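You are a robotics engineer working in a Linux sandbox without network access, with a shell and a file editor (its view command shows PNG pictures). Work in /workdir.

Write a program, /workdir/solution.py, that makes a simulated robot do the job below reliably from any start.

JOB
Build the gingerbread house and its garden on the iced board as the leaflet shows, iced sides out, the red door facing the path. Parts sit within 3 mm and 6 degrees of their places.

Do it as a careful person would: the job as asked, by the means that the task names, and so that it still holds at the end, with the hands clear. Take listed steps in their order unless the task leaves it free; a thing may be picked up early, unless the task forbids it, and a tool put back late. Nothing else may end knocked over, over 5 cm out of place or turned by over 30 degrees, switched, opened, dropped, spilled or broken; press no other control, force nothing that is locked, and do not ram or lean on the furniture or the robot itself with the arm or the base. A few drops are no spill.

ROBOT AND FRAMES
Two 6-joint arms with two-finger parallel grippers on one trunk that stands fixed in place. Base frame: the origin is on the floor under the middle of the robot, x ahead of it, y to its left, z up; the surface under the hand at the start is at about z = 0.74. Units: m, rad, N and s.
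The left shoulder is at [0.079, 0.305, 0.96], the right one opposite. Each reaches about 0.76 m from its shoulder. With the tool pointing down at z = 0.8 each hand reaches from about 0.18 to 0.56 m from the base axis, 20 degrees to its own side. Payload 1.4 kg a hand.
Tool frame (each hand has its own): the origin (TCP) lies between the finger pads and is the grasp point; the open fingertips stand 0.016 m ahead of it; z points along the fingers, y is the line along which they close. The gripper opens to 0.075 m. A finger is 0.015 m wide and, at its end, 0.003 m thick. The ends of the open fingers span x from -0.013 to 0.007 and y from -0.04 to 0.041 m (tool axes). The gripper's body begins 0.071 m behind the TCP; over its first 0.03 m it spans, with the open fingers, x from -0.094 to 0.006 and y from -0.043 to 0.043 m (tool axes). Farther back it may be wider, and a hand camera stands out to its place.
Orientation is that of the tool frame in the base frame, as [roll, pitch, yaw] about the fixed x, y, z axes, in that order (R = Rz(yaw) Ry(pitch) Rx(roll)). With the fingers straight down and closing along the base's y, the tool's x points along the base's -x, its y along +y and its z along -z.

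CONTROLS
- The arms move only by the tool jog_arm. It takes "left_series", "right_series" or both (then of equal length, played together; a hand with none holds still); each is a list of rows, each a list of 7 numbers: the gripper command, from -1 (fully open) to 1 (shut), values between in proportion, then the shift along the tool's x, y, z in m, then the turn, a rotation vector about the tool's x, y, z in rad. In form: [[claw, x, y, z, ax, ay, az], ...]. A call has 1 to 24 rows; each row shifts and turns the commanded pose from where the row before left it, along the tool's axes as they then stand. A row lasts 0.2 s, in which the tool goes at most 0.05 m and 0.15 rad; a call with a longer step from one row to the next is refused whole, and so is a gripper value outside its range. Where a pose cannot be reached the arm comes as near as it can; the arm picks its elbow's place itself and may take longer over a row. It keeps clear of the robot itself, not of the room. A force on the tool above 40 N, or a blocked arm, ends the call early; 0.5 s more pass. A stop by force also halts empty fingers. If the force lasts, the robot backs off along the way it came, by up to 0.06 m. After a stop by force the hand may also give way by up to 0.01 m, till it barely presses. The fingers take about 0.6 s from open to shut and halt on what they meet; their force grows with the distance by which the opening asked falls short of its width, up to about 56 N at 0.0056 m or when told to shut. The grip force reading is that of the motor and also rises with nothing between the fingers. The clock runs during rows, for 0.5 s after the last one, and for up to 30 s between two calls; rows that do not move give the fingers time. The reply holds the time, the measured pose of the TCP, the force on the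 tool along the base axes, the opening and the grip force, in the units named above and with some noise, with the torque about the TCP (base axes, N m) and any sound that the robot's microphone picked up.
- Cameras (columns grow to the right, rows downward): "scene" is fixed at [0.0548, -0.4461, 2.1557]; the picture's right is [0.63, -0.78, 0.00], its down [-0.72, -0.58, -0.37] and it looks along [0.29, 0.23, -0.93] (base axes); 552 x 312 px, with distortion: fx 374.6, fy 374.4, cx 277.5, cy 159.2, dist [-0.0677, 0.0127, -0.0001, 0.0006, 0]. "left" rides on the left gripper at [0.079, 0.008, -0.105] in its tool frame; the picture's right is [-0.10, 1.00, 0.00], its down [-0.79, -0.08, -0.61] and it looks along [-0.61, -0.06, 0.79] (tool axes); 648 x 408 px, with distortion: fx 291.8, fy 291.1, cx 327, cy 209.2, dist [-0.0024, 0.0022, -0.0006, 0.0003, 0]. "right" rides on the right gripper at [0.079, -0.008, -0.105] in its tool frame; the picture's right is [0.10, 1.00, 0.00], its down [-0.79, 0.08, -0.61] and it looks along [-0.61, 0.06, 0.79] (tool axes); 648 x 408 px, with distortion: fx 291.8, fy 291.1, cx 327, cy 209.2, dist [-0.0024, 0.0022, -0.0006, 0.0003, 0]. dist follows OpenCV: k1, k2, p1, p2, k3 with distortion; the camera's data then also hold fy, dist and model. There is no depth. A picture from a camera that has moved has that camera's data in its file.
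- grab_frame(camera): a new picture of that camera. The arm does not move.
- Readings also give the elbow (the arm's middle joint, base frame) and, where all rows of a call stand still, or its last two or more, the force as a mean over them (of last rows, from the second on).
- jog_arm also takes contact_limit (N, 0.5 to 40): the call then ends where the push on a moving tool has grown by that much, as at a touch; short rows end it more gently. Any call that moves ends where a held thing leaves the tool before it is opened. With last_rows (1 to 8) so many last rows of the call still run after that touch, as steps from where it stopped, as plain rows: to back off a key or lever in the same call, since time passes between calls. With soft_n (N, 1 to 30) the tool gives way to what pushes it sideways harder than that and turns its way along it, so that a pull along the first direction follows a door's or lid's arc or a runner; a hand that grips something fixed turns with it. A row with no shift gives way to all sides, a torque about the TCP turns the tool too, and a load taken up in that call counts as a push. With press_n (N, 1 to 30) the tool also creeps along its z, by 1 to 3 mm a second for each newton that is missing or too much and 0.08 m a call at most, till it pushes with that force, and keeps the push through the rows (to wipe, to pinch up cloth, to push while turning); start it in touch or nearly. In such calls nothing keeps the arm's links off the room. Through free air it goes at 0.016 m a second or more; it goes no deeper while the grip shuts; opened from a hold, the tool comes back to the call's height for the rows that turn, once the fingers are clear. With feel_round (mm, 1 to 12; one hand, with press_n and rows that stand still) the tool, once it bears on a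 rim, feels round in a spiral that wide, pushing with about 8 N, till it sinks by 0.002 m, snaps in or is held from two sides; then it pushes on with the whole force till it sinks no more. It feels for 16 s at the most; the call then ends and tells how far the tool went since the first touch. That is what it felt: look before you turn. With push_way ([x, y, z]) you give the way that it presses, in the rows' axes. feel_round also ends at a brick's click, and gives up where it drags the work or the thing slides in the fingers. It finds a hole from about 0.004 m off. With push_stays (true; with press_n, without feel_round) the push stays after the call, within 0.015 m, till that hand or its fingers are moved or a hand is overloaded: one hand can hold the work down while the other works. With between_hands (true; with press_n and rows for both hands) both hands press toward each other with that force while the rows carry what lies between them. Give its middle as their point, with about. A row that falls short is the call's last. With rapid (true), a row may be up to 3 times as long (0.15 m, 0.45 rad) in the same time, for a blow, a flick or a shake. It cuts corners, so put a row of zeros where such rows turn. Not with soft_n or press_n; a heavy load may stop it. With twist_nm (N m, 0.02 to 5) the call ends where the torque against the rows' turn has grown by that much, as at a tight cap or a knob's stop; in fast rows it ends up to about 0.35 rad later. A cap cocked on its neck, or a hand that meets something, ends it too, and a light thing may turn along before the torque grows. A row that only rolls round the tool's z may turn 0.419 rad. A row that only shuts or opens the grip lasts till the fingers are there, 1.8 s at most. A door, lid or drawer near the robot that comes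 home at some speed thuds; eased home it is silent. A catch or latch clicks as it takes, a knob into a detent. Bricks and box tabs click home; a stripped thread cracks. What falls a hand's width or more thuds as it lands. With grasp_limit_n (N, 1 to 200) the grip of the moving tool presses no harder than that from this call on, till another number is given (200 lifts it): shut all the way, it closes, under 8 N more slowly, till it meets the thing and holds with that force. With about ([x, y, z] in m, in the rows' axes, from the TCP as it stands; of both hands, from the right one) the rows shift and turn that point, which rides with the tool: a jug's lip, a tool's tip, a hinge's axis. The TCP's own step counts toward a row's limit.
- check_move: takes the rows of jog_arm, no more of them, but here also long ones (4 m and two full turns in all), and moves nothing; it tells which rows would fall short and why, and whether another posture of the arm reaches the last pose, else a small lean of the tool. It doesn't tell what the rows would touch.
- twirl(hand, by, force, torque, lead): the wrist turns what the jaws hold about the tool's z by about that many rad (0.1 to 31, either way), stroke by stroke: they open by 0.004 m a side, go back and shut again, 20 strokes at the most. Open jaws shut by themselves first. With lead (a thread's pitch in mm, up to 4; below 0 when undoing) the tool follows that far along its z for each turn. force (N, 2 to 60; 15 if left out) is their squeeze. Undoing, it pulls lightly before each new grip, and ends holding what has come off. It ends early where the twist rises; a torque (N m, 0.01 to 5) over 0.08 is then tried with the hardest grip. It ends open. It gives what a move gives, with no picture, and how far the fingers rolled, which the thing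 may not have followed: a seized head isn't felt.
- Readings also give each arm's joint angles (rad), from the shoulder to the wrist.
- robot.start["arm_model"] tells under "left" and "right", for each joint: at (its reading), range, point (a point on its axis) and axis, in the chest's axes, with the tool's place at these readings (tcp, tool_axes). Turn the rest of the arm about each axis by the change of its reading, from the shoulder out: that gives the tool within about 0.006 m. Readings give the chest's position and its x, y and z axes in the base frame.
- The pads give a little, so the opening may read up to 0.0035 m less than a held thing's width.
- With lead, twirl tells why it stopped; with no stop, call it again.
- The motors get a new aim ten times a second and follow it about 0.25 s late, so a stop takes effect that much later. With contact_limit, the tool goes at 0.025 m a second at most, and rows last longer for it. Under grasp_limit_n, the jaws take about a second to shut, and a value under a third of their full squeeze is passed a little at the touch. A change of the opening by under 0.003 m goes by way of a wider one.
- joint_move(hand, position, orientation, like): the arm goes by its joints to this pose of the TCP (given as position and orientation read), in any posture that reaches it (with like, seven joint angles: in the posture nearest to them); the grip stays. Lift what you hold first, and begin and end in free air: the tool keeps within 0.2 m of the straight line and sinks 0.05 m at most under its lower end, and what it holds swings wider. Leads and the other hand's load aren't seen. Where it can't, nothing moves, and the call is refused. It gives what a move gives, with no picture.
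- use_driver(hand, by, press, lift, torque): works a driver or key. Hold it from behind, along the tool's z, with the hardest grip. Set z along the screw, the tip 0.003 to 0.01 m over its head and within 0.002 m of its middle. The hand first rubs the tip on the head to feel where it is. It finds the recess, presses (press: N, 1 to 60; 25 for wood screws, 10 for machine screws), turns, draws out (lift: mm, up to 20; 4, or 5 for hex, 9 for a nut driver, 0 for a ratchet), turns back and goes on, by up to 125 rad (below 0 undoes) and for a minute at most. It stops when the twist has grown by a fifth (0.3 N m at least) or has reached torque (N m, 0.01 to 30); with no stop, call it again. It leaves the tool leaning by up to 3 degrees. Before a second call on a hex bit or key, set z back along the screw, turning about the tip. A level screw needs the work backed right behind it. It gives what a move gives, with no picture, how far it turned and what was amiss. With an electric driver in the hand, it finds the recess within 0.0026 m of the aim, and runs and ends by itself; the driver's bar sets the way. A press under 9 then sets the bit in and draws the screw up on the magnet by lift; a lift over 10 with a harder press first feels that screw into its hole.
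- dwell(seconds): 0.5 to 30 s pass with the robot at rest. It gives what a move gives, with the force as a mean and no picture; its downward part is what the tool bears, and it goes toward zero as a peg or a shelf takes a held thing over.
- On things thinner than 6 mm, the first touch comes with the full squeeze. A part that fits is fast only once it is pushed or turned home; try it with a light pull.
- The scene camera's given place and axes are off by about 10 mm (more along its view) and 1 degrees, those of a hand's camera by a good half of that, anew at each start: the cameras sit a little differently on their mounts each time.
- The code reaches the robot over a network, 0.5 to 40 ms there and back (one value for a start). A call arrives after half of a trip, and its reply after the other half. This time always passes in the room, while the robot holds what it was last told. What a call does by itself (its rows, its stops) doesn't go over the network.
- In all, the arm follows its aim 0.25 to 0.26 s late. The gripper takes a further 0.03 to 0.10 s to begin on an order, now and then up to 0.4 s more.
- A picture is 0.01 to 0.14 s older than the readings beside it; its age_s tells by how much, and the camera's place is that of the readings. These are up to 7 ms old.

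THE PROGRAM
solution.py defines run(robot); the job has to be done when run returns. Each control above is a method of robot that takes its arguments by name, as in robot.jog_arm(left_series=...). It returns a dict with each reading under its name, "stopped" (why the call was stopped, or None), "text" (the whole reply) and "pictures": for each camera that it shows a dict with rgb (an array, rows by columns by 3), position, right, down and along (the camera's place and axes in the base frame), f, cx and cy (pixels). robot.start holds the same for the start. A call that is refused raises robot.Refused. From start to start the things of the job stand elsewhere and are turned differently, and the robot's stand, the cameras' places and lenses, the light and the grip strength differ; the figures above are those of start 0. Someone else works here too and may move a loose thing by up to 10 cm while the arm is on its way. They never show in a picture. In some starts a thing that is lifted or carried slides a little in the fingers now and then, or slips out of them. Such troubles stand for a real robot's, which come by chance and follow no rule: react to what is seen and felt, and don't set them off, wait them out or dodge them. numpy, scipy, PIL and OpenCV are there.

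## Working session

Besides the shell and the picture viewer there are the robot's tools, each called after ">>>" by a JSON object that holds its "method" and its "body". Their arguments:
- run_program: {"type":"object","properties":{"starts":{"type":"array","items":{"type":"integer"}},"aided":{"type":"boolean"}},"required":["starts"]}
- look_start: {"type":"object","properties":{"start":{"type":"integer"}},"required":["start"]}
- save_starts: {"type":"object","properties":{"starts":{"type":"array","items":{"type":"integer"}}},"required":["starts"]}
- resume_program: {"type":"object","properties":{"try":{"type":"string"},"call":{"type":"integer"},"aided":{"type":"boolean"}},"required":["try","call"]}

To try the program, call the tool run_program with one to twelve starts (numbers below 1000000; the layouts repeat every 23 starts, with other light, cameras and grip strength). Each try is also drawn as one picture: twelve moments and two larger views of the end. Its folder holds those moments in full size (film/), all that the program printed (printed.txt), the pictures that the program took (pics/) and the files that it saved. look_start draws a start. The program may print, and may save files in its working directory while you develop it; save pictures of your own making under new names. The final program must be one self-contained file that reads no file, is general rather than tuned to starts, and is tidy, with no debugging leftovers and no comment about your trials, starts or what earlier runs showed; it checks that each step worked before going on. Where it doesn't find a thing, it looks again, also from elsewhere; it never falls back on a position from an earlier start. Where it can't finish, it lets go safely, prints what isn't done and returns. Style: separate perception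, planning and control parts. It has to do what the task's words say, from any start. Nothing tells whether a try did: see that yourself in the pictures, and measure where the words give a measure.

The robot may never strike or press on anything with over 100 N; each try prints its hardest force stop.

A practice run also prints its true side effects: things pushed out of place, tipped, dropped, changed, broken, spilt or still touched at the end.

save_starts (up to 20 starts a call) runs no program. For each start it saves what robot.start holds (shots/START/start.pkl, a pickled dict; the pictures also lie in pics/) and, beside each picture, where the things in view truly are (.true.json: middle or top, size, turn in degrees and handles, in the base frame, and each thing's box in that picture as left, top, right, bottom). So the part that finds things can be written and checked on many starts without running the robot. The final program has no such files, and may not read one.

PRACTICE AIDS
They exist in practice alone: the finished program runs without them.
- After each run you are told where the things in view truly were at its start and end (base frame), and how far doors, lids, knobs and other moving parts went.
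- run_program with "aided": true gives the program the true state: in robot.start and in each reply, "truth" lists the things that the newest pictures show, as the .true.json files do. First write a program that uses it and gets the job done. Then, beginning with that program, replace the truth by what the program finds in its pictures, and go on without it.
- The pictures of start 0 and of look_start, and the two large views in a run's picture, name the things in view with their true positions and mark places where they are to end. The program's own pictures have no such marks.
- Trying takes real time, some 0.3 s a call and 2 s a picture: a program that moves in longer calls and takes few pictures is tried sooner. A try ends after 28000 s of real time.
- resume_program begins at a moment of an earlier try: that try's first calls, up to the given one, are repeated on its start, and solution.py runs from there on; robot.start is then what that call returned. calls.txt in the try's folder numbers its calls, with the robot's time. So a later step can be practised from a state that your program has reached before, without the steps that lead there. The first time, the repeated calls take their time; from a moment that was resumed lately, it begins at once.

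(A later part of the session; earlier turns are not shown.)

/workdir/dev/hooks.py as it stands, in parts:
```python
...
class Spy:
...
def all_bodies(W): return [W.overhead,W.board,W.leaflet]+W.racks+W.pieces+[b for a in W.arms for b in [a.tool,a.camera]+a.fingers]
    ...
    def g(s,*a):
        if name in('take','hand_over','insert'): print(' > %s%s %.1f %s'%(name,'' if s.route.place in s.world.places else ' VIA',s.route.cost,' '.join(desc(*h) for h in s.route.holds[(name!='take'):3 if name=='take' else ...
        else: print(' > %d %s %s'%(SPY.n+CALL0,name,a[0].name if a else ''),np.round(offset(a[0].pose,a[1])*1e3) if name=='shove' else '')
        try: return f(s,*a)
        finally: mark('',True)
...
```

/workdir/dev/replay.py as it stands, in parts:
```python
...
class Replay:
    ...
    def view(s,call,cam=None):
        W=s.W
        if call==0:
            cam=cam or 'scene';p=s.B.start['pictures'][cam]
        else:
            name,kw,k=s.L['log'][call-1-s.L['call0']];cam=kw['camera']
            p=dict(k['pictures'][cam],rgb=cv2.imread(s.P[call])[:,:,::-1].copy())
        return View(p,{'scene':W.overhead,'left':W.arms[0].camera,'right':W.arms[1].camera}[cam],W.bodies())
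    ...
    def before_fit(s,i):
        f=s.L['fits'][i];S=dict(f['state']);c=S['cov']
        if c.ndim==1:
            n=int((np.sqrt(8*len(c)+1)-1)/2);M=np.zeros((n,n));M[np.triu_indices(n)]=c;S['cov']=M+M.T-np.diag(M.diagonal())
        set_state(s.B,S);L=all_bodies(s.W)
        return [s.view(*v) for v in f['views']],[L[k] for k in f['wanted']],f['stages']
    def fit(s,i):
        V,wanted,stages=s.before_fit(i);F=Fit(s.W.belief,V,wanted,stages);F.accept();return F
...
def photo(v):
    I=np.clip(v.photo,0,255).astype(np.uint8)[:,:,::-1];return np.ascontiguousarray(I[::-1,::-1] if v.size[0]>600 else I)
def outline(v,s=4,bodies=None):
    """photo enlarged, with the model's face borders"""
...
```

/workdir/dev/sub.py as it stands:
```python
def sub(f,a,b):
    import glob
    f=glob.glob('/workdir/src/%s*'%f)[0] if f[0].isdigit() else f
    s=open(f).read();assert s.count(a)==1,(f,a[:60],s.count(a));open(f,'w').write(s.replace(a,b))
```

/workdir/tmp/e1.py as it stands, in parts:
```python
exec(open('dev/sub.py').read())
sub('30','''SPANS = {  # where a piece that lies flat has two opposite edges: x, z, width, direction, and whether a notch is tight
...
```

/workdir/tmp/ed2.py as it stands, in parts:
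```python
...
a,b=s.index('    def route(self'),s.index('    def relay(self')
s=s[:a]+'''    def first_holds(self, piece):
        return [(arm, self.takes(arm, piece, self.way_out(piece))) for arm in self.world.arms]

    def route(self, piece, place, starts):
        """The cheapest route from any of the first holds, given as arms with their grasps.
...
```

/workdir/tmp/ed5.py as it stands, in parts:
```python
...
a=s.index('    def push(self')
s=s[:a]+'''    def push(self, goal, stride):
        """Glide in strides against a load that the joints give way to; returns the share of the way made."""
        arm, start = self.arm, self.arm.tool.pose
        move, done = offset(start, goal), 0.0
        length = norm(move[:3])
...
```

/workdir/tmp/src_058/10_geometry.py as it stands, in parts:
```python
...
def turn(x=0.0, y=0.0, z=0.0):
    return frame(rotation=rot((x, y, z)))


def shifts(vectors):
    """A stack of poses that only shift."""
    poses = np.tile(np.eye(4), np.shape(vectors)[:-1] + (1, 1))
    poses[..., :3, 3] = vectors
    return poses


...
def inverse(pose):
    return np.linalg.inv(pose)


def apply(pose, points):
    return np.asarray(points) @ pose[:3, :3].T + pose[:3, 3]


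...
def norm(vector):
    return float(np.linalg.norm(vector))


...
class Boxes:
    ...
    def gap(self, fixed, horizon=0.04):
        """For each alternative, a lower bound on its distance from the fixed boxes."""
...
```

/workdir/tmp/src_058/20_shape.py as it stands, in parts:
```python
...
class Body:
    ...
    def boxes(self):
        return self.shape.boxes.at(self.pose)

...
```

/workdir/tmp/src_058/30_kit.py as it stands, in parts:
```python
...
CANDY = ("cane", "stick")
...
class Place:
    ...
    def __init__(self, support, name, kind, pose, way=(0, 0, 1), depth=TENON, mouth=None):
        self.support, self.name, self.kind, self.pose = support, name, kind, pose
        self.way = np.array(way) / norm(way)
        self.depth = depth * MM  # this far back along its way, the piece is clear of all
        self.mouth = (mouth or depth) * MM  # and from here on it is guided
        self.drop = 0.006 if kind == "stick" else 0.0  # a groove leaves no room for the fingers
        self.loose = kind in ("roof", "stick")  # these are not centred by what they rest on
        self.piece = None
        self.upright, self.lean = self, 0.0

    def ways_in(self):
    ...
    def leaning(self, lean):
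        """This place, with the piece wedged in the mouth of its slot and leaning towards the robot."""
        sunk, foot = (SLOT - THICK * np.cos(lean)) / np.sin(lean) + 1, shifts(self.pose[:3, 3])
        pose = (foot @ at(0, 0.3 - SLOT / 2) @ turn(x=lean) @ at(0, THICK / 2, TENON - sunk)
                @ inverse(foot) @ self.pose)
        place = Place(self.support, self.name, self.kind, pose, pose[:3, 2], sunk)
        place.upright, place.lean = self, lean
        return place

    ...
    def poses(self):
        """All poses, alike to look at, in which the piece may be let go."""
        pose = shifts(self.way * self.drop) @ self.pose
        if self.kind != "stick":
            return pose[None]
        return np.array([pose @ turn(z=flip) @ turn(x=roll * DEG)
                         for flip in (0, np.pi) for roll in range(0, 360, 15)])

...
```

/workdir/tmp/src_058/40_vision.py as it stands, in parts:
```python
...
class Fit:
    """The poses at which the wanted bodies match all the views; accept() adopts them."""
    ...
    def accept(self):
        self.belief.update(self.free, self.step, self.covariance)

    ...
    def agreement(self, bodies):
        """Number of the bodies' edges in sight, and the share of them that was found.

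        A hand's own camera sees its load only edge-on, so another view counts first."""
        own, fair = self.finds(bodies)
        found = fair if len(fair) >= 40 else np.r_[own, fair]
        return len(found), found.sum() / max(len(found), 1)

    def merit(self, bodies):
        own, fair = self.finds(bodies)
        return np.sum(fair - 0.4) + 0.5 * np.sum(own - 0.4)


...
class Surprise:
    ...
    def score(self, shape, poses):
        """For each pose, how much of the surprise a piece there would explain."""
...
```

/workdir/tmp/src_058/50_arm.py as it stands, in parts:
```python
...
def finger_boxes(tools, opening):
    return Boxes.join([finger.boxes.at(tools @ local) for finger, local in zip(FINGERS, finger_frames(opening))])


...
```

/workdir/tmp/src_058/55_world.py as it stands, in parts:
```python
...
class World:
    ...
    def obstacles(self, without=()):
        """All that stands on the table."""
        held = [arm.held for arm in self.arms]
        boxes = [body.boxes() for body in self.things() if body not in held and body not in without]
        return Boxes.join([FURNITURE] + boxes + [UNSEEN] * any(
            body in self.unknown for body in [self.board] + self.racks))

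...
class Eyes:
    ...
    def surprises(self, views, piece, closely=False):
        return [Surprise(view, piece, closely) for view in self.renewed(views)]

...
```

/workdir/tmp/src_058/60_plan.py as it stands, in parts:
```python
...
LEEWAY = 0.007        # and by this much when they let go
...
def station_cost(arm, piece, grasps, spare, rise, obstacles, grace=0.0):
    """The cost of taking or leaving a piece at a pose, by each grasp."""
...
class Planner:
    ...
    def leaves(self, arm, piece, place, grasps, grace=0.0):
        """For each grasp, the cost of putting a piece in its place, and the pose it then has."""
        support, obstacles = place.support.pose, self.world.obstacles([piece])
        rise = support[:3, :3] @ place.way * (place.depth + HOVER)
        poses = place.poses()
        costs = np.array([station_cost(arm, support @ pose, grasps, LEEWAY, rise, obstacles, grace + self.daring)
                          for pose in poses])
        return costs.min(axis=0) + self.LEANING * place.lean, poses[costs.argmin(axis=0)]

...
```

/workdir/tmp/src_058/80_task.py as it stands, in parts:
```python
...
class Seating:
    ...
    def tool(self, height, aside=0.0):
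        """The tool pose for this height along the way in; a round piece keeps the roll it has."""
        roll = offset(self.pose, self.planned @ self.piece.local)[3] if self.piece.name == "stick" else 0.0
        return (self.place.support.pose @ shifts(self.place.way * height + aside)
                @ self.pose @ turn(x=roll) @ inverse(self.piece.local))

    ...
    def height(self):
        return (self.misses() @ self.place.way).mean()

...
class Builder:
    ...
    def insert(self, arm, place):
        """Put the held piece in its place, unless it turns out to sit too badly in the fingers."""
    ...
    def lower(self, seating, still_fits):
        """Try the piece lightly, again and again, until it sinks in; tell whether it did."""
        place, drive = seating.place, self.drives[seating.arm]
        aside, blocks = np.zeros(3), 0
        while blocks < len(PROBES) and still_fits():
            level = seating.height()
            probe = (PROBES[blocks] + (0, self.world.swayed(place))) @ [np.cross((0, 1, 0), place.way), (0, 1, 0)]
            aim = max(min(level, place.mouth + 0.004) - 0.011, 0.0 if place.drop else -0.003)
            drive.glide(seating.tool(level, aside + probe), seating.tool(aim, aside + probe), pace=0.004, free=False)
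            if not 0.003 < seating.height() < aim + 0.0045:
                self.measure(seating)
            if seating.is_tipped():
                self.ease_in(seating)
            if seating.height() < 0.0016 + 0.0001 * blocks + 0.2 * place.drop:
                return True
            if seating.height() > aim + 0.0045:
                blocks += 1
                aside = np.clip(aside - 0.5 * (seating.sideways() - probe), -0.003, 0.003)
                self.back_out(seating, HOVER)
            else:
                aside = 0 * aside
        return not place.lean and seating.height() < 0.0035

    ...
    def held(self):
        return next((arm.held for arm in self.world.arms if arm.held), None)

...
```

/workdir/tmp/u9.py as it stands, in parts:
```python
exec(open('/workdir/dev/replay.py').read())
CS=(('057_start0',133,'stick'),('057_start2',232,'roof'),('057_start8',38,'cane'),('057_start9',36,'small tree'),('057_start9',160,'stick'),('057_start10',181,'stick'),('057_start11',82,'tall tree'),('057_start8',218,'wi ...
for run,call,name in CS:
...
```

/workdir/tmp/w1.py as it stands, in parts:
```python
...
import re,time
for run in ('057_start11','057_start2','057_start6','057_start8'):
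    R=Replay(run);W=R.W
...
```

```bash
cd /workdir; cat > tmp/w2.py <<'EOF'
exec(open('/workdir/dev/replay.py').read())
R=Replay('058_start118');W=R.W
ims=[]
for i,f in enumerate(R.L['fits']):
    c=f['views'][0][0]
    if c in (712,713,715,716,735,736,790,791,888,889,1250,1251):
        F=R.fit(i);arm=next(a for a in W.arms if a.held);g=inverse(arm.held.local)
        tip=apply(g,np.array([[0.0085,0,0.0155],[-0.006,0,0.0155]]))*1e3
        print(c,i,'tips in piece',np.round(tip[:,[0,2]],1).tolist(),'z',np.round(g[:3,2],2),'gap board %.1f'%(finger_boxes(arm.tool.pose,arm.opening).gap(W.board.boxes())*1e3),'gap all %.1f'%(arm.boxes(load=False).gap(W.obstacles())*1e3))
        if c in (888,889) and not ims: ims=[photo(R.view(*v)) for v in f['views']]
cv2.imwrite('tmp/a.png',np.hstack(ims))
EOF
python3 tmp/w2.py
```

```text
712 219 tips in piece [[-3.9, 6.7], [10.0, 2.9]] z [-0.26 -0.01 -0.96] gap board 21.6 gap all 9.4
715 220 tips in piece [[-3.9, 6.5], [10.1, 2.7]] z [-0.26 -0.   -0.96] gap board 14.4 gap all 8.7
735 225 tips in piece [[-4.3, 2.1], [9.8, -1.2]] z [-0.23  0.   -0.97] gap board 9.7 gap all 9.5
790 240 tips in piece [[-4.4, 0.7], [9.6, -2.8]] z [-0.25 -0.01 -0.97] gap board 0.4 gap all 1.7
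888 266 tips in piece [[-4.6, 0.2], [9.6, -3.1]] z [-0.23 -0.   -0.97] gap board 0.5 gap all 1.5
1250 364 tips in piece [[-4.8, -0.4], [9.2, -3.9]] z [-0.24 -0.01 -0.97] gap board 0.5 gap all 1.1
```

View /workdir/tmp/a.png

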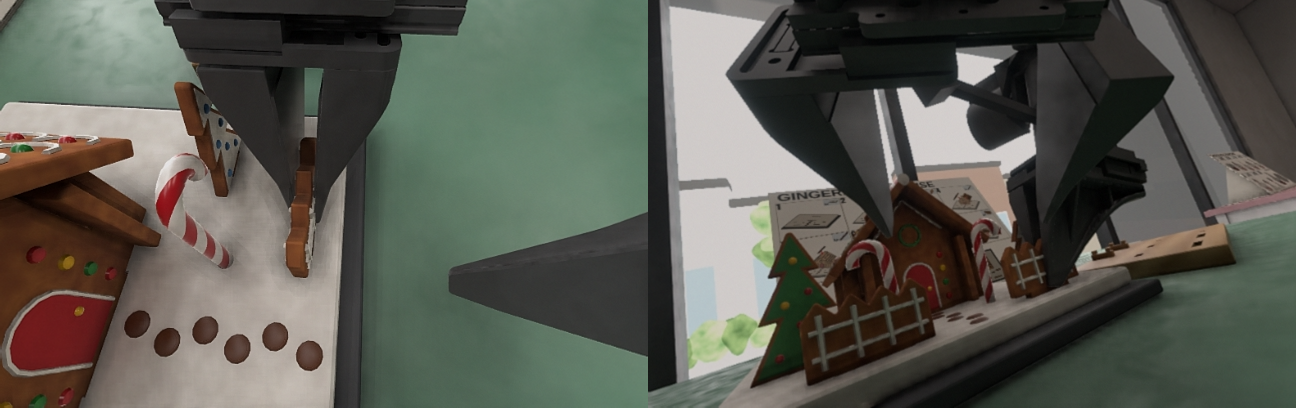

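```bash
cd /workdir; cat > tmp/e2.py <<'EOF'
exec(open('dev/sub.py').read())
sub('30','''        self.piece = None
        self.upright, self.lean = self, 0.0
''','''        self.slack = 0.0 if self.loose else 0.004  # the others drop home by themselves from this much higher
        self.piece = None
        self.upright, self.lean = self, 0.0
''')
sub('30','''        place.upright, place.lean = self, lean
''','''        place.upright, place.lean, place.slack = self, lean, 0.0
''')
sub('60','''        poses = place.poses()
        costs = np.array([station_cost(arm, support @ pose, grasps, LEEWAY, rise, obstacles, grace + self.daring)
                          for pose in poses])
''','''        poses, raised = place.poses(), support @ shifts(place.way * min(place.slack, 2 * grace))
        costs = np.array([station_cost(arm, raised @ pose, grasps, LEEWAY, rise, obstacles, grace + self.daring)
                          for pose in poses])
''')
sub('80','''        aside, blocks = np.zeros(3), 0
''','''        aside, blocks, stalls = np.zeros(3), 0, 0
''')
sub('80','''            if seating.height() < 0.0016 + 0.0001 * blocks + 0.2 * place.drop:
                return True
''','''            stalls += aim + 0.0045 < seating.height() < 0.0016 + place.slack
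            if seating.height() < 0.0016 + 0.0001 * blocks + 0.2 * place.drop or stalls > 1:
                return True
''')
EOF
python3 tmp/e2.py; sed -n '/ridge/q;p' runs/058_start116/notes.txt | tail -n 32 | cut -c1-330; echo ......; sed -n '/ridge/,$p' runs/058_start116/notes.txt | cut -c1-700
```

```text
 s116(-2.8 -1.2 12.4) p117(-1.3 -0.3 0.3)F1 s119(-0.6 0.3 0.4) placed123(-0.8 -0.1 0.5)
== call 123 t=255 real=315 back gable
 > take 0.5 l(w7 -27,47 z+7+0-7 y+0+10+0 c0.4)
 > insert 0.1 
 s149(-0.2 0.1 19.0) p150(-0.8 -1.1 4.6)F1 p151(-0.7 -0.1 0.8)F3 s153(0.0 0.2 0.3) placed157(0.2 0.2 0.2)
== call 157 t=307 real=371 front gable
 > take 6.8 l(w7 -4,51 z-5+0-9 y+0-10+0 c3.4)
 > insert 1.7 
 s181(-0.1 -1.3 28.9 ~0.5) p182(-0.3 -1.7 14.4)F2 p183(-0.2 -0.9 4.7)F1 p184(0.2 -0.2 1.0)F3 s186(0.7 0.7 0.4) placed190(0.9 0.6 -0.1)
== call 190 t=366 real=434 left wall
 > take 8.2 l(w7 -59,40 z+7+0-7 y+0+10+0 c3.2)
 > insert 0.8 
 s216(2.8 0.2 37.6) p217(0.9 -0.1 27.9)F2 s219(2.0 0.6 28.1) p221(1.8 1.3 28.1)F3 s223(1.7 2.0 27.8) p225(-0.3 -0.0 21.2)F1 p226(0.2 0.4 10.8)F1 p227(-0.3 0.3 0.6)F2 s229(0.2 1.2 0.0) placed233(-0.3 1.2 -0.1)
== call 233 t=431 real=500 right wall
 > take 5.9 l(w7 -51,75 z+7+0-7 y+0-10+0 c1.1) r(w7 2,74 z-5+0-9 y+0-10+0 c0.5)
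 > hand_over 4.8 r(w7 2,74 z-5+0-9 y+0-10+0 c0.5)
 > insert 0.2 
 s275(-13.2 0.7 13.2) p276(-1.3 2.7 1.8)F1 s278(-1.7 3.1 1.4) p279(0.1 3.7 0.7)F2 s281(-0.5 4.0 0.5) s284(-1.1 2.7 0.5) s287(-1.0 -0.6 0.4)   REVIEW    fit109 N 290r 291l: wall 270/0.46 | wall 1.3/27
 placed291(-0.9 -0.5 0.2)
== call 291 t=513 real=614 left roof
 > take 8.0 l(w7 -67,50 z+9+0-5 y+0+10+0 c5.5)
 > insert 0.6 
 s316(12.7 0.6 10.8) p317(0.7 -0.4 1.0)F1 s319(1.7 0.8 0.8) p320(-0.0 -0.4 0.5)F2 s322(1.3 0.7 0.4) placed326(1.3 0.4 0.1)
== call 326 t=575 real=688 right roof
 > 326 shove garden rack [ -0. -30.   0.   0.  -0.   0.]
 > 346 locate garden rack 
 > take 1.6 r(w11 0,13 z+5+0-9 y+0+10+0 c1.0)
REJ   fit133 F 359r: garden rack 246/0.31, tall tree 309/0.05, small tree 172/0.82, fence 24/0.50, cane 186/0.74, cane 73/0.85, stick 299/0.64 | garden rack 0.9/3
Trying again: the right hand does not get round the stick.
 > take 2.8 r(w11 11,12 z+7+0-7 y+0+10+0 c2.3)
 > insert 0.5 
 s388(-0.1 1.7 13.1) p389(-0.2 0.7 1.3)F2 s391(-0.2 0.9 0.7) placed395(0.0 1.0 -0.1)
......
== call 395 t=703 real=826 ridge
 > take VIA 4.3 r(w8 6,60 z+0+0-10 y+0+10+0 c0.4)
 > insert VIA 3.9 
 s420(-2.0 5.7 22.0) p421(-0.9 3.4 12.5)F4 s423(-3.1 3.2 12.0) p425(-0.5 0.6 12.1)F7 s427(-1.9 1.8 12.0) p429(-0.4 1.1 12.1)F8 s431(-1.4 1.7 12.0) p433(0.6 -0.3 11.8)F7 s435(0.2 1.4 11.9) p437(1.5 -0.5 4.4)F1 p438(1.9 -1.0 0.1)F4 s440(0.1 -0.2 -0.2) placed444(-2.4 -0.8 -0.2)
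== call 444 t=773 real=907 left cane
 > take 0.6 l(w8 8,59 z-9+0-5 y+0-10+0 c0.3)
 > insert 0.2 
 s469(1.4 -0.6 19.6) p470(1.2 -0.9 11.3)F5 s472(0.9 -0.4 10.8) p474(0.7 -0.1 10.8)F5 s476(0.7 0.4 10.5) p478(1.4 1.2 11.3)F7 s480(1.0 0.7 10.8) p482(-0.0 0.1 10.8)F4 s484(0.4 -0.3 10.2) p486(-0.5 -0.1 1.3)F1 s488(0.0 -0.4 0.4) placed492(-1.4 -0.2 -0.8)
== call 492 t=836 real=989 left cane
 > take VIA 6.5 r(w8 6,60 z+0+0-10 y+0+10+0 c2.0)
 > insert 2.1 
 s520(-1.8 1.3 20.1) p521(-2.0 2.1 11.5)F7 s523(-2.5 2.7 11.7) p525(0.0 -1.0 4.4)F2 p526(0.2 -1.1 0.5)F4 s528(-0.3 -0.5 -0.1) placed532(1.6 -0.0 -0.5)
== call 532 t=899 real=1049 right cane
 > take 0.9 r(w7 3,60 z-5+0-9 y+0-10+0 c0.7)
 > insert 0.2 
 s560(1.5 1.1 13.9) p561(-4.0 3.1 10.5)F4 s563(-1.4 4.1 11.1) p565(-3.5 2.9 9.8)F4 s567(-0.1 3.5 10.9) p569(-4.6 2.7 9.8)F4 s571(-1.2 3.5 11.3) > hand_over 9.3 l(w7 -13,8 z+10+0-3 y+0-10+0 c0.1)
   SLID fit206 [   3    0    2   -7 -119   -4]
 > hand_over 4.8 r(w7 3,60 z-5+0-9 y+0-10+0 c0.6)
   SLID fit216 [   7    0   22 3063    6 -652]
 > hand_over 13.9 r(w7 -4,61 z+5+0-9 y+0+10+0 c0.4)
 > hand_over 9.3 l(w7 -1,2 z+9+0+5 y+0+10+0 c0.1)
 > hand_over 5.0 r(w7 3,60 z-5+0-9 y+0-10+0 c0.6)
   SLID fit245 [    3     0     4 -2713    10  1581]
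 > hand_over 4.8 r(w7 3,60 z-5+0-9 y+0-10+0 c0.6)
 > insert 0.2 
 s665(1.8 3.2 15.6) p666(2.9 -0.0 9.6)F3 s668(1.8 0.5 10.0) p670(-2.0 4.5 11.3)F5 s672(-1.3 5.9 11.0) p674(-2.0 0.7 9.7)F5 s676(-0.6 2.0 11.1) p678(-2.3 2.4 9.6)F4 s680(0.8 2.9 10.7) p682(-1.8 1.0 9.5)F4   SLID fit270 [   2    0    1   -1 -107   -3]
 s684(3.4 2.6 11.5 ~0.7) > hand_over 9.3 l(w7 -13,8 z+10+0-3 y+0-10+0 c0.1)
 > hand_over 4.8 r(w7 3,60 z-5+0-9 y+0-10+0 c0.6)
   TRACK FAILED    fit303 N 711r: right finger 109/0.46, right finger 35/0.29, left finger 60/0.63, left finger 95/0.53 | left hand 2.1/4, right hand 2.2/5
Trying again: the tall tree cannot be made out in the fingers.
 > hand_over 6.6 r(w7 7,52 z-5+0-9 y+0-10+0 c2.4)
 > insert 0.3 
 s740(0.9 4.3 20.6) p741(-0.7 2.7 10.9)F3 s743(-1.5 3.7 10.9) p745(0.7 -1.1 5.3)F1 p746(0.7 -0.9 0.0)F2 s748(0.2 0.1 -0.1) > 752 inspect  
   misses back gable(0.4 -0.3 0.2) front gable(0.7 -0.0 -0.1) left wall(1.3 0.4 -0.3) right wall(-2.8 0.8 0.3) left roof(-0.4 0.6 -0.2) right roof(1.7 0.2 -0.3) ridge(0.6 1.5 -0.7) left cane(-1.0 0.1 -0.8) right cane(1.3 0.3 -0.8) left tree(-0.2 0.4 -0.3)
 placed761(-0.2 0.4 -0.3)
== call 761 t=1343 real=1522 left tree
 > take 0.6 r(w7 3,31 z-3+0-10 y+0+10+0 c0.4)
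 > insert 0.2 
 s785(-0.7 2.3 19.8) p786(-1.2 2.3 11.6)F4 s788(-1.8 2.8 11.5) p790(-0.3 -0.1 10.3)F3 s792(-1.3 0.5 10.3) p794(0.3 -1.5 4.9)F2 p795(0.1 -0.7 0.8)F4 s797(0.3 0.1 0.4) placed801(0.2 0.2 0.3)
== call 801 t=1393 real=1572 right tree
 > take 2.7 r(w7 -7,23 z+0+0-10 y+0-10+0 c1.6)
 > insert 0.6 
 s828(-1.1 4.2 21.1) p829(0.4 3.1 11.2)F5 s831(-0.3 3.9 11.8) p833(0.5 3.1 6.3)F5 p834(-1.0 4.8 4.4)F5   SLID fit363 [ 0  0  8  6 -8  3]
 s836(-1.1 6.2 11.9) p838(1.1 1.8 10.8)F5 s840(0.1 3.1 11.6) > insert 3.6 
 > insert 6.5 
 s849(-0.3 2.7 19.7) p850(-2.0 4.5 11.8)F5 s852(-2.7 5.6 12.0) p854(0.5 2.4 9.0)F5 s856(1.1 4.9 10.9) > hand_over 59.5 l(w7 23,12 z-10+0+3 y+0-10+0 c1.3)
 > hand_over 8.2 r(w7 -14,18 z+0+0-10 y+0-10+0 c3.6)
 > insert 1.2 
 s906(0.9 4.4 21.2) p907(1.1 4.1 11.4)F4 s909(0.3 4.9 11.7) p911(3.4 1.5 9.9)F3 s913(2.3 2.2 11.5) p915(1.9 1.0 11.3)F3 s917(1.2 2.1 11.7) > insert 5.5 
 > insert 11.4 
 > hand_over 14.0 l(w7 23,12 z-10+0+3 y+0-10+0 c1.3)
 > hand_over 8.1 r(w7 -14,18 z+0+0-10 y+0-10+0 c3.6)
 > insert 1.3 
 s972(0.6 4.5 22.4) p973(3.0 1.8 11.3)F3 s975(1.8 2.7 11.8) p977(-0.5 4.1 11.7)F4 s979(-1.2 5.4 11.8) p981(2.5 -0.3 4.9)F2 p982(1.9 0.2 3.2)F4   SLID fit429 [   2    0    2   -1 -233   -2]
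 s984(3.5 0.3 8.1 ~4.3) EASE placed989(-0.3 0.3 0.6)
== call 989 t=1696 real=1904 left fence
 > take 2.1 r(w7 10,21 z-3+0-10 y+0+10+0 c1.4)
  !! call 990 right hand out of reach, approached as far as the arm can: row 1 (row 1: joint 4 at its end (1 is at the shoulder); short by 0.021 m and 0.017 rad)
Trying again: the right arm cannot get there.
 > take 2.3 r(w7 3,22 z-3+0-10 y+0-10+0 c1.6)
 > insert 0.3 
 s1015(-0.0 1.9 19.2) p1016(0.3 1.4 11.5)F4 s1018(-0.3 2.5 11.7) p1020(1.0 -1.1 4.2)F1 p1021(0.9 -0.9 0.5)F4 s1023(0.0 -0.2 0.7) placed1027(-0.0 0.1 0.8)
== call 1027 t=1745 real=1951 right fence
 > 1027 inspect  
   misses back gable(0.2 -0.0 -0.2) front gable(0.3 0.2 -0.2) left wall(0.8 0.7 -0.3) right wall(-0.6 1.3 -0.4) left roof(-0.7 0.8 -0.3) right roof(1.4 0.5 -0.3) ridge(0.3 1.7 -0.8) left cane(-1.2 0.2 -1.0) right cane(1.2 0.4 -0.8) left tree(-0.4 0.5 -0.4) right tree(-0.1 0.2 0.3) left fence(-0.4 0.3 0.6) right fence(-0.2 0.2 0.8)
 > 1035 shove panel rack [ 17.  65.   0.  -0.   0. -98.]
 > 1056 locate panel rack 
 > 1058 shove garden rack [ 2. 27.  0.  0.  0.  4.]
 > 1074 locate garden rack 
== call 1079 t=1833 real=1997 end; pictures 352
MISSING [] cpu 308
```

```bash
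cd /workdir; cat > tmp/w3.py <<'EOF'
import re,glob,numpy as np
np.set_printoptions(precision=2,suppress=True,linewidth=200)
D=[];N=[]
for f in sorted(glob.glob('runs/05[0-8]*/notes.txt')):
    t=open(f).read()
    for m in re.finditer(r'> insert[^\n]*\n(?:   [^\n]*\n)*( s\d+\(.*?)placed\d+[^\n]*\n(?:[^=]*?)== call \d+ [^\n]* real=\d+ ([a-z ]+)',t,re.S):
        body,place=m.groups()
        if '>' in body.split('inspect')[0].rstrip('> 0123456789'): body=body[:body.index('>')]
        ev=re.findall(r'([sp])(\d+)\((\S+) (\S+) ([^ )]+)',body)
        if len(ev)<2 or ev[1][0]!='p' or 'roof' in place or 'ridge' in place: continue
        s,p=[np.array(e[2:],float) for e in ev[:2]]
        blocked=p[2]>(24 if 'wall' in place else 8.8)
        blocks=sum(1 for a,b in zip(ev[1:],ev[2:]) if a[0]=='p' and b[0]=='s' and float(a[4])>(24 if 'wall' in place else 8.8))
        D.append(np.r_[s,p,blocked,blocks,'cane' in place,'wall' in place]);N.append(f[5:-10]+place)
D=np.array(D);print(len(D),'blocked first',D[:,6].mean(),'mean blocks',D[:,7].mean(),np.bincount(D[:,7].astype(int)))
for name,k in (('x',0),('y',1)):
    for lab,sel in (('all',D[:,0]<99),('blocked',D[:,6]==1),('free',D[:,6]==0)):
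        d=D[sel];print(name,lab,'s mean/sd %.2f %.2f p mean/sd %.2f %.2f'%(d[:,k].mean(),d[:,k].std(),d[:,3+k].mean(),d[:,3+k].std()),'fit',np.polyfit(d[:,k],d[:,3+k],1))
sel=(D[:,8]==0)&(D[:,9]==0)
for lo,hi in ((-9,-2),(-2,-1),(-1,0),(0,1),(1,2),(2,3),(3,9)):
    d=D[sel&(D[:,1]>=lo)&(D[:,1]<hi)];print(lo,hi,len(d),'blocked %.2f blocks %.2f py %.2f sd %.2f'%(d[:,6].mean(),d[:,7].mean(),d[:,4].mean(),d[:,4].std()))
EOF
python3 tmp/w3.py
```

```text
437 blocked first 0.5011441647597255 mean blocks 0.7551487414187643 [255 100  52  18   6   0   2   0   1   2   1]
x all s mean/sd -0.29 1.38 p mean/sd -0.32 1.54 fit [ 0.49 -0.18]
x blocked s mean/sd -0.35 1.49 p mean/sd -0.52 1.72 fit [ 0.61 -0.31]
x free s mean/sd -0.23 1.26 p mean/sd -0.12 1.32 fit [ 0.3  -0.05]
y all s mean/sd -0.61 1.84 p mean/sd 0.01 1.69 fit [0.29 0.19]
y blocked s mean/sd -0.43 1.80 p mean/sd 0.53 1.88 fit [0.71 0.84]
y free s mean/sd -0.78 1.86 p mean/sd -0.51 1.28 fit [-0.15 -0.63]
-9 -2 57 blocked 0.51 blocks 0.75 py -0.86 sd 2.05
-2 -1 44 blocked 0.50 blocks 0.57 py -0.14 sd 1.37
-1 0 60 blocked 0.33 blocks 0.48 py -0.24 sd 1.08
0 1 37 blocked 0.54 blocks 0.59 py 0.32 sd 1.42
1 2 30 blocked 0.60 blocks 0.83 py 0.98 sd 1.51
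2 3 8 blocked 0.62 blocks 1.12 py 1.52 sd 1.03
3 9 5 blocked 0.60 blocks 0.80 py 1.02 sd 2.22
```

```bash
cd /workdir; cat > tmp/w4.py <<'EOF'
exec(open('/workdir/dev/replay.py').read())
R=Replay('058_start116');W=R.W
ims=[]
for i in (216,245,297):
    while R.L['fits'][i-1]['views']==R.L['fits'][i]['views']: i-=1
    V,wanted,stages=R.before_fit(i);p=wanted[0];F=Fit(W.belief,V,wanted,stages);print(i,R.L['fits'][i]['views'],F.agreement([p]),[F.agreement([b]) for b in wanted[1:]])
    V,wanted,stages=R.before_fit(i);ims.append(cv2.resize(outline(V[0],2),None,fx=.5,fy=.5,interpolation=cv2.INTER_AREA))
    j=i
    while R.L['fits'][j+1]['views']==R.L['fits'][i]['views']: j+=1
    F=R.fit(j);print('  ',j,F.agreement([p]));ims.append(cv2.resize(outline(R.view(*R.L['fits'][j]['views'][0]),2),None,fx=.5,fy=.5,interpolation=cv2.INTER_AREA))
cv2.imwrite('tmp/a.png',np.vstack([np.hstack(ims[k:k+2]) for k in (0,2,4)]))
EOF
python3 tmp/w4.py
```

```text
216 [(597, 'right')] (267, np.float64(0.41947565543071164)) [(43, np.float64(1.0)), (128, np.float64(0.953125)), (11, np.float64(1.0)), (94, np.float64(0.5))]
   224 (425, np.float64(0.9741176470588235))
245 [(639, 'right')] (288, np.float64(0.2361111111111111)) [(52, np.float64(0.9423076923076923)), (130, np.float64(0.9153846153846154)), (181, np.float64(0.5248618784530387)), (36, np.float64(0.5833333333333334))]
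   253 (500, np.float64(0.832))
296 [(711, 'right')] (162, np.float64(0.19753086419753085)) [(104, np.float64(0.5769230769230769)), (35, np.float64(0.2857142857142857)), (43, np.float64(0.627906976744186)), (91, np.float64(0.6153846153846154))]
   303 (0, np.float64(0.0))
```

View /workdir/tmp/a.png

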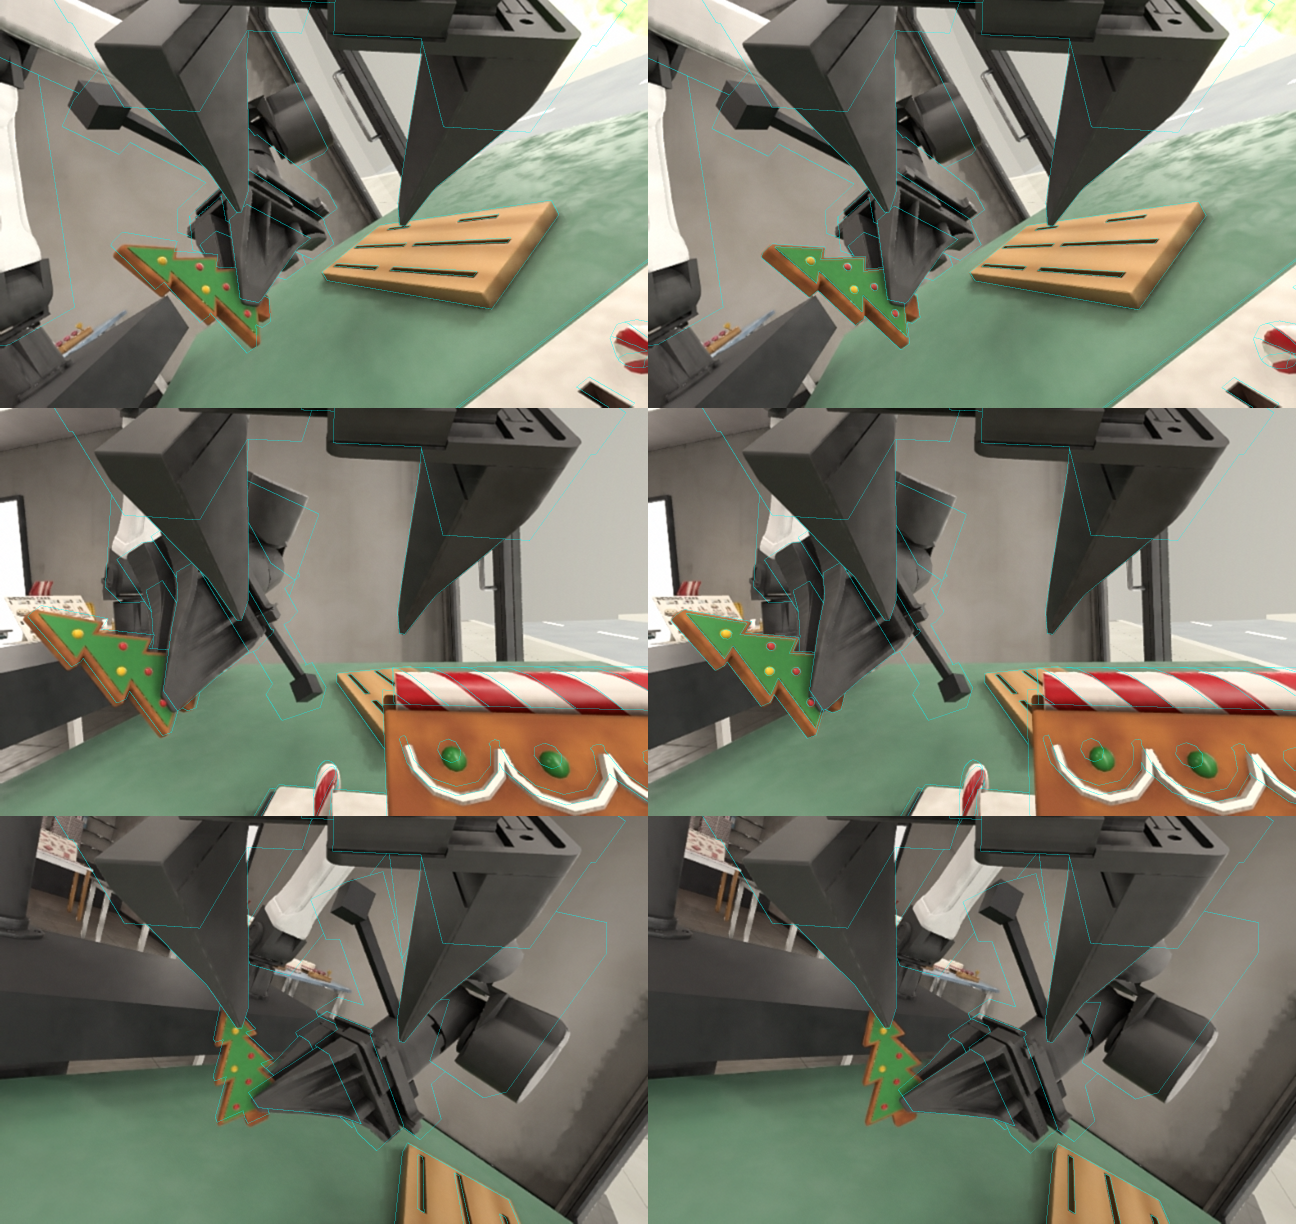

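```bash
cd /workdir; sed -n '/^class Fit/,/^class Ground/p' src/40_vision.py | sed -n '/def agreement/,/^class/p'; cat > tmp/w5.py <<'EOF'
exec(open('/workdir/dev/replay.py').read())
R=Replay('058_start116');W=R.W
for i0,i1 in ((216,224),(245,253)):
  for i in range(i0,i1+1):
    V,wanted,stages=R.before_fit(i);p=wanted[0];S=R.B.eyes.surprises(V,p);F=Fit(W.belief,V,wanted,stages);m=F.merit([p]);a=F.agreement([p]);F.accept()
    print(i,'face %.0f'%p.local[1,1],'merit %.0f'%m,'%d %.2f'%a,'colour',np.round(sum(s.score(p.shape,np.array([p.pose,p.pose@turn(z=np.pi)])) for s in S)*1e6))
EOF
python3 tmp/w5.py; cat tmp/v1.py
```

```text
    def agreement(self, bodies):
        """Number of the bodies' edges in sight, and the share of them that was found.

        A hand's own camera sees its load only edge-on, so another view counts first."""
        own, fair = self.finds(bodies)
        found = fair if len(fair) >= 40 else np.r_[own, fair]
        return len(found), found.sum() / max(len(found), 1)

    def merit(self, bodies):
        own, fair = self.finds(bodies)
        return np.sum(fair - 0.4) + 0.5 * np.sum(own - 0.4)


def hues(colours, brightness=0.1):
    red, green, blue = np.moveaxis(np.log(np.maximum(colours, 0) + 25), -1, 0)
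    return np.stack([red - green, blue - green, brightness * (red + green)], axis=-1).astype(np.float32)


class Ground:
216 face -1 merit 5 267 0.42 colour [-2183.  -135.]
217 face -1 merit -72 277 0.14 colour [-3949. -3364.]
218 face -1 merit 9 269 0.43 colour [-2031.   229.]
219 face -1 merit -52 230 0.17 colour [-4335. -3769.]
220 face -1 merit -82 241 0.06 colour [-4821. -4572.]
221 face 1 merit 244 425 0.97 colour [  394. -2079.]
222 face -1 merit -4 10 0.00 colour [-391. -812.]
223 face 1 merit 0 0 0.00 colour [-220. -122.]
224 face 1 merit 244 425 0.97 colour [  394. -2079.]
245 face 1 merit -47 288 0.24 colour [-2836.  -236.]
246 face 1 merit -75 244 0.09 colour [-5127. -4776.]
247 face 1 merit -64 265 0.16 colour [-4434. -3671.]
248 face 1 merit -90 292 0.09 colour [-3239. -2686.]
249 face 1 merit -87 280 0.09 colour [-4589. -3901.]
250 face -1 merit 216 500 0.83 colour [   46. -2446.]
251 face 1 merit -4 11 0.00 colour [ -985. -1273.]
252 face -1 merit -1 2 0.00 colour [-1185.  -945.]
253 face -1 merit 216 500 0.83 colour [   46. -2446.]
"""benchmark of the search on all drops of run 057"""
exec(open('/workdir/dev/replay.py').read())
import re
WORD={'cane':'cane','small tree':'small','tall tree':'tall','wall':'side wall','roof':'roof','window gable':'window','door gable':'door','fence':'fence','stick':'stick'}
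def truth(R,call,word,near):
    for c in range(call,call+40):
        if c-1>=len(R.L['log']): break
        T=[t for t in R.reply(c).get('truth') or [] if word in t['name'] and 'rack' not in t['name']]
        if T: return min(T,key=lambda t:norm(np.array(t['centre'])-near))
def cases():
    for n in range(12):
        t=open('runs/057_start%d/notes.txt'%n).read()
        for m in re.finditer(r'DROP call (\d+) (.*?) from.*\nTrying again: a piece has slipped.*\n > (\d+) search',t): yield '057_start%d'%n,int(m.group(3)),m.group(2)
def case(run,c0,name):
    R=Replay(run);E=R.B.eyes;earlier=[]
    calls=[i+1 for i,(n,kw,k) in enumerate(R.L['log']) if n=='grab_frame' and i+1>c0][:3]
    for call in calls:
        i=next((k for k,f in enumerate(R.L['fits']) if f['views'][0][0]==call),None)
        if i is None: break
        V,wanted,st=R.before_fit(i);piece=next((p for p in R.W.unknown if p.name==name),None)
        if piece is None: break
        E.match(V,wanted,wanted,st)
        if not earlier: spot=np.r_[piece.middle[:2],TABLE_Z]
        t=time.time();ok=earlier and E.find_stray(V+earlier[:2],piece,spot)
        if ok:
            F=E.fit(V+earlier,[piece],FINE);T=truth(R,call,WORD[piece.name],piece.middle)
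            print(run[9:],call,piece.name,'err',np.round((piece.middle-T['centre'])*1e3),' '.join('%d/%.2f'%(len(e.pixels),e.found().mean()) for e in F.edges if len(e.pixels)),'bed %.0f'%(1e3*(R.W.bedded(piece.shape,piece.pose[None])[0]-piece.pose)[2,3]),'%.0fs'%(time.time()-t),flush=True);return R,piece
        if earlier: print(run[9:],call,piece.name,'no %.0fs'%(time.time()-t),flush=True)
        earlier.insert(0,E.kept(V[0]))
    return R,None
if __name__=='__main__':
    C=[c for c in cases() if len(sys.argv)<3 or c[2] in sys.argv[2:]]
    for c in C[int(sys.argv[1])::2]: case(*c)
```

```bash
cd /workdir; cat > tmp/w6.py <<'EOF'
exec(open('/workdir/dev/replay.py').read())
R=Replay('058_start116');W=R.W
FS=R.L['fits']
for i in range(194,312):
    if FS[i+1]['views']==FS[i]['views']: continue
    V,wanted,stages=R.before_fit(i);p=next(q for q in W.pieces if q.name=='tall tree');F=Fit(W.belief,V,wanted,stages);a=F.agreement([p]);F.accept();S=R.B.eyes.surprises(V,p)
    g=inverse(p.local)
    print(i,FS[i]['views'],p.parent.name[:5],'face %.0f'%p.local[1,1],np.round(g[[0,2],3]*1e3),np.round(g[[0,2],2],1),'%d %.2f'%a,'colour',np.round(sum(s.score(p.shape,np.array([p.pose,p.pose@turn(z=np.pi)])) for s in S)*1e6))
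EOF
python3 tmp/w6.py
```

```text
196 [(531, 'right'), (532, 'left')] garde face 1 [77.  0.] [0. 1.] 0 0.00 colour [ -669. -2628.]
197 [(538, 'right')] garde face 1 [77.  0.] [0. 1.] 92 0.59 colour [701. 532.]
198 [(540, 'right')] garde face 1 [77.  0.] [0. 1.] 120 0.58 colour [709. 618.]
199 [(543, 'right')] garde face 1 [77.  0.] [0. 1.] 154 0.68 colour [902. 514.]
200 [(556, 'right'), (557, 'left')] right face -1 [ 3. 58.] [-0.5 -0.9] 176 0.95 colour [  996. -4455.]
201 [(559, 'right'), (560, 'left')] right face -1 [ 3. 58.] [-0.5 -0.9] 167 0.95 colour [ 1080. -4062.]
202 [(562, 'right'), (563, 'left')] right face -1 [ 3. 57.] [-0.5 -0.8] 154 0.99 colour [  646. -3875.]
203 [(566, 'right'), (567, 'left')] right face -1 [ 2. 56.] [-0.6 -0.8] 156 0.97 colour [  715. -4023.]
204 [(570, 'right'), (571, 'left')] right face -1 [ 2. 54.] [-0.6 -0.8] 150 0.75 colour [  769. -4122.]
205 [(577, 'left')] right face -1 [ 3. 54.] [-0.7 -0.8] 192 0.96 colour [-1104. -3809.]
214 [(581, 'left'), (582, 'right')] right face -1 [ 4. 51.] [-0.7 -0.7] 144 0.88 colour [1144.  919.]
215 [(585, 'left'), (586, 'right')] right face -1 [ 4. 50.] [-0.7 -0.7] 206 0.71 colour [926. 699.]
224 [(597, 'right')] left  face 1 [10.  8.] [-1.  -0.2] 425 0.97 colour [  210. -2095.]
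225 [(601, 'right')] left  face 1 [10.  8.] [-1.  -0.2] 367 0.94 colour [ 766. -946.]
226 [(605, 'right'), (606, 'left')] left  face 1 [10.  8.] [-1.  -0.2] 62 0.85 colour [1861. 2145.]
234 [(610, 'right'), (611, 'left')] left  face 1 [2. 5.] [-1.   0.3] 93 0.41 colour [2046. 1650.]
235 [(621, 'left')] right face 1 [-3. 62.] [ 0.5 -0.9] 225 0.96 colour [1189. -695.]
236 [(625, 'left'), (626, 'right')] right face 1 [-3. 62.] [ 0.5 -0.9] 47 0.83 colour [2090. 1965.]
244 [(629, 'left'), (630, 'right')] right face 1 [-4. 62.] [ 0.3 -1. ] 69 0.41 colour [1600. 1938.]
253 [(639, 'right')] left  face -1 [3. 1.] [-0.9  0.5] 500 0.83 colour [ -364. -2747.]
254 [(643, 'right')] left  face -1 [3. 1.] [-0.9  0.5] 107 0.92 colour [-4305.  -746.]
262 [(647, 'right'), (648, 'left')] left  face -1 [17. 11.] [-0.9  0.4] 104 0.72 colour [1158. 1010.]
263 [(651, 'right'), (652, 'left')] left  face -1 [2. 1.] [-0.9  0.5] 166 0.68 colour [772. 653.]
264 [(661, 'right'), (662, 'left')] right face -1 [ 1. 58.] [-0.5 -0.9] 236 0.96 colour [ 1775. -3925.]
265 [(664, 'right'), (665, 'left')] right face -1 [ 1. 58.] [-0.5 -0.9] 220 0.96 colour [ 1295. -4109.]
266 [(667, 'right'), (668, 'left')] right face -1 [ 1. 58.] [-0.5 -0.9] 207 0.99 colour [ 1766. -3834.]
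267 [(671, 'right'), (672, 'left')] right face -1 [ 1. 58.] [-0.5 -0.9] 208 0.97 colour [ 1801. -3788.]
268 [(675, 'right'), (676, 'left')] right face -1 [ 0. 57.] [-0.5 -0.8] 207 0.97 colour [ 1549. -4057.]
269 [(679, 'right'), (680, 'left')] right face -1 [-0. 56.] [-0.6 -0.8] 202 0.65 colour [  670. -3995.]
278 [(683, 'right'), (684, 'left')] right face -1 [ 1. 54.] [-0.7 -0.7] 214 0.96 colour [ 1425. -4147.]
279 [(690, 'left')] right face -1 [ 1. 55.] [-0.7 -0.7] 194 0.97 colour [-1032. -3860.]
287 [(694, 'left'), (695, 'right')] right face -1 [-9. 51.] [-0.4 -0.9] 122 0.55 colour [435. 255.]
295 [(698, 'left'), (699, 'right')] right face -1 [-2. 53.] [-0.6 -0.8] 210 0.61 colour [679. 598.]
303 [(711, 'right')] left  face 1 [ 5. 76.] [-0.5  0.9] 0 0.00 colour [-258. -255.]
304 [(716, 'right')] left  face -1 [-15.   7.] [ 1.  -0.3] 249 0.86 colour [ 1057. -3076.]
305 [(721, 'right'), (722, 'left')] left  face -1 [-15.   7.] [ 1.  -0.3] 57 0.82 colour [2179. 2015.]
```

```bash
cd /workdir; cat > tmp/w7.py <<'EOF'
exec(open('/workdir/dev/replay.py').read())
best={}
for run in ('058_start116','058_start118','058_start119','058_start124','057_start2','057_start9','057_start11'):
    R=Replay(run);W=R.W;FS=R.L['fits']
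    for i in range(5,len(FS)-1):
        if FS[i+1]['views']==FS[i]['views']: continue
        S=FS[i]['state'];L=all_bodies(W)
        for b,(l,p) in zip(L,S['bodies']): b.local=l;b.parent=None if p is None else L[p]
        for call,cam in FS[i]['views']:
            if cam not in('left','right') or call==0: continue
            c=W.arms[cam=='right'].camera.pose
            for p in W.pieces:
                if p.name in CANDY or L.index(p) in S['unknown']: continue
                q=apply(inverse(c),p.middle);e=apply(inverse(p.pose),c[:3,3])-p.shape.middle
                if q[2]>0.05 and abs(q[0]/q[2])<0.8 and -0.2<q[1]/q[2]<0.55 and e[1]/norm(e)>0.5:
                    best.setdefault(p.name,[]).append((e[1]/norm(e)**2,R.P[call],q))
rows=[]
for k,v in best.items():
    v.sort(key=lambda t:-t[0]);ims=[]
    for sc,f,q in v[:12:3]:
        I=cv2.imread(f);u,w=int(327+292*q[0]/q[2]),int(209+292*q[1]/q[2]);r=int(292*0.06/q[2])
        I=cv2.copyMakeBorder(I,300,300,300,300,0)[w+300-r:w+300+r,u+300-r:u+300+r];ims.append(cv2.resize(I,(170,170))[::-1,::-1])
    rows.append(np.vstack(ims+[np.zeros((170,170,3),np.uint8)]*(4-len(ims))));print(k,len(v))
cv2.imwrite('tmp/a.png',np.hstack(rows))
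EOF
python3 tmp/w7.py; sed -n '/def ice/,/def candy/p;/def finish/,/^def /p' src/20_shape.py
```

```text
wall 198
window gable 322
fence 27
roof 100
tall tree 13
door gable 3
small tree 1
    def ice(self, outline, paint, height=0.4):
        """A flat patch of icing on a biscuit."""
        self.face([standing(anticlockwise(outline), -THICK / 2 - height)], paint)

    def pipe(self, line, width, height, paint="icing"):
        """A raised line of icing on a biscuit."""
        count = len(line)
        foot = standing(ribbon(line, width), -THICK / 2)
        crest = standing(ribbon(line, 0.55 * width), -THICK / 2 - height)
        rings = [(foot[-1 - i], crest[-1 - i], crest[i], foot[i]) for i in range(count)]
        for near, far in zip(rings, rings[1:]):
            for i in range(3):
                self.face([[near[i], near[i + 1], far[i + 1], far[i]]], paint)

    def sweet(self, x, z, paint, radius, height):
        """A round sweet on a biscuit."""
        self.loft([standing(arc(x, z, r * radius, count=8), -THICK / 2 - h * height)
                   for r, h in ((1.03, 0), (0.9, 0.55), (0.5, 0.95))], paint)

    def candy(self, centres, sides, radius, phase):
    def finish(self):
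        """Pack the faces into arrays."""
        starts, ends, owners, normals, centres = [], [], [], [], []
        for index, (loops, _) in enumerate(self.faces):
            for loop in loops:
                starts.append(loop)
                ends.append(np.roll(loop, -1, axis=0))
                owners.append(np.full(len(loop), index))
            normal = np.cross(loops[0], np.roll(loops[0], -1, axis=0)).sum(axis=0)
            normals.append(normal / (norm(normal) + 1e-15))
            centres.append(loops[0].mean(axis=0))
        self.starts, self.ends = np.concatenate(starts), np.concatenate(ends)
        self.owners = np.concatenate(owners)
        self.normals, self.centres = np.array(normals), np.array(centres)
        self.boxes = Boxes(*map(np.array, zip(*self.blocks)))
        self.corners = np.array(list(itertools.product(*zip(self.starts.min(axis=0), self.starts.max(axis=0)))))
        self.middle = self.corners.mean(axis=0)
        self.paints = np.array([list(PAINT).index(paint) for _, paint in self.faces])
        return self


def lying(outline, z):
```

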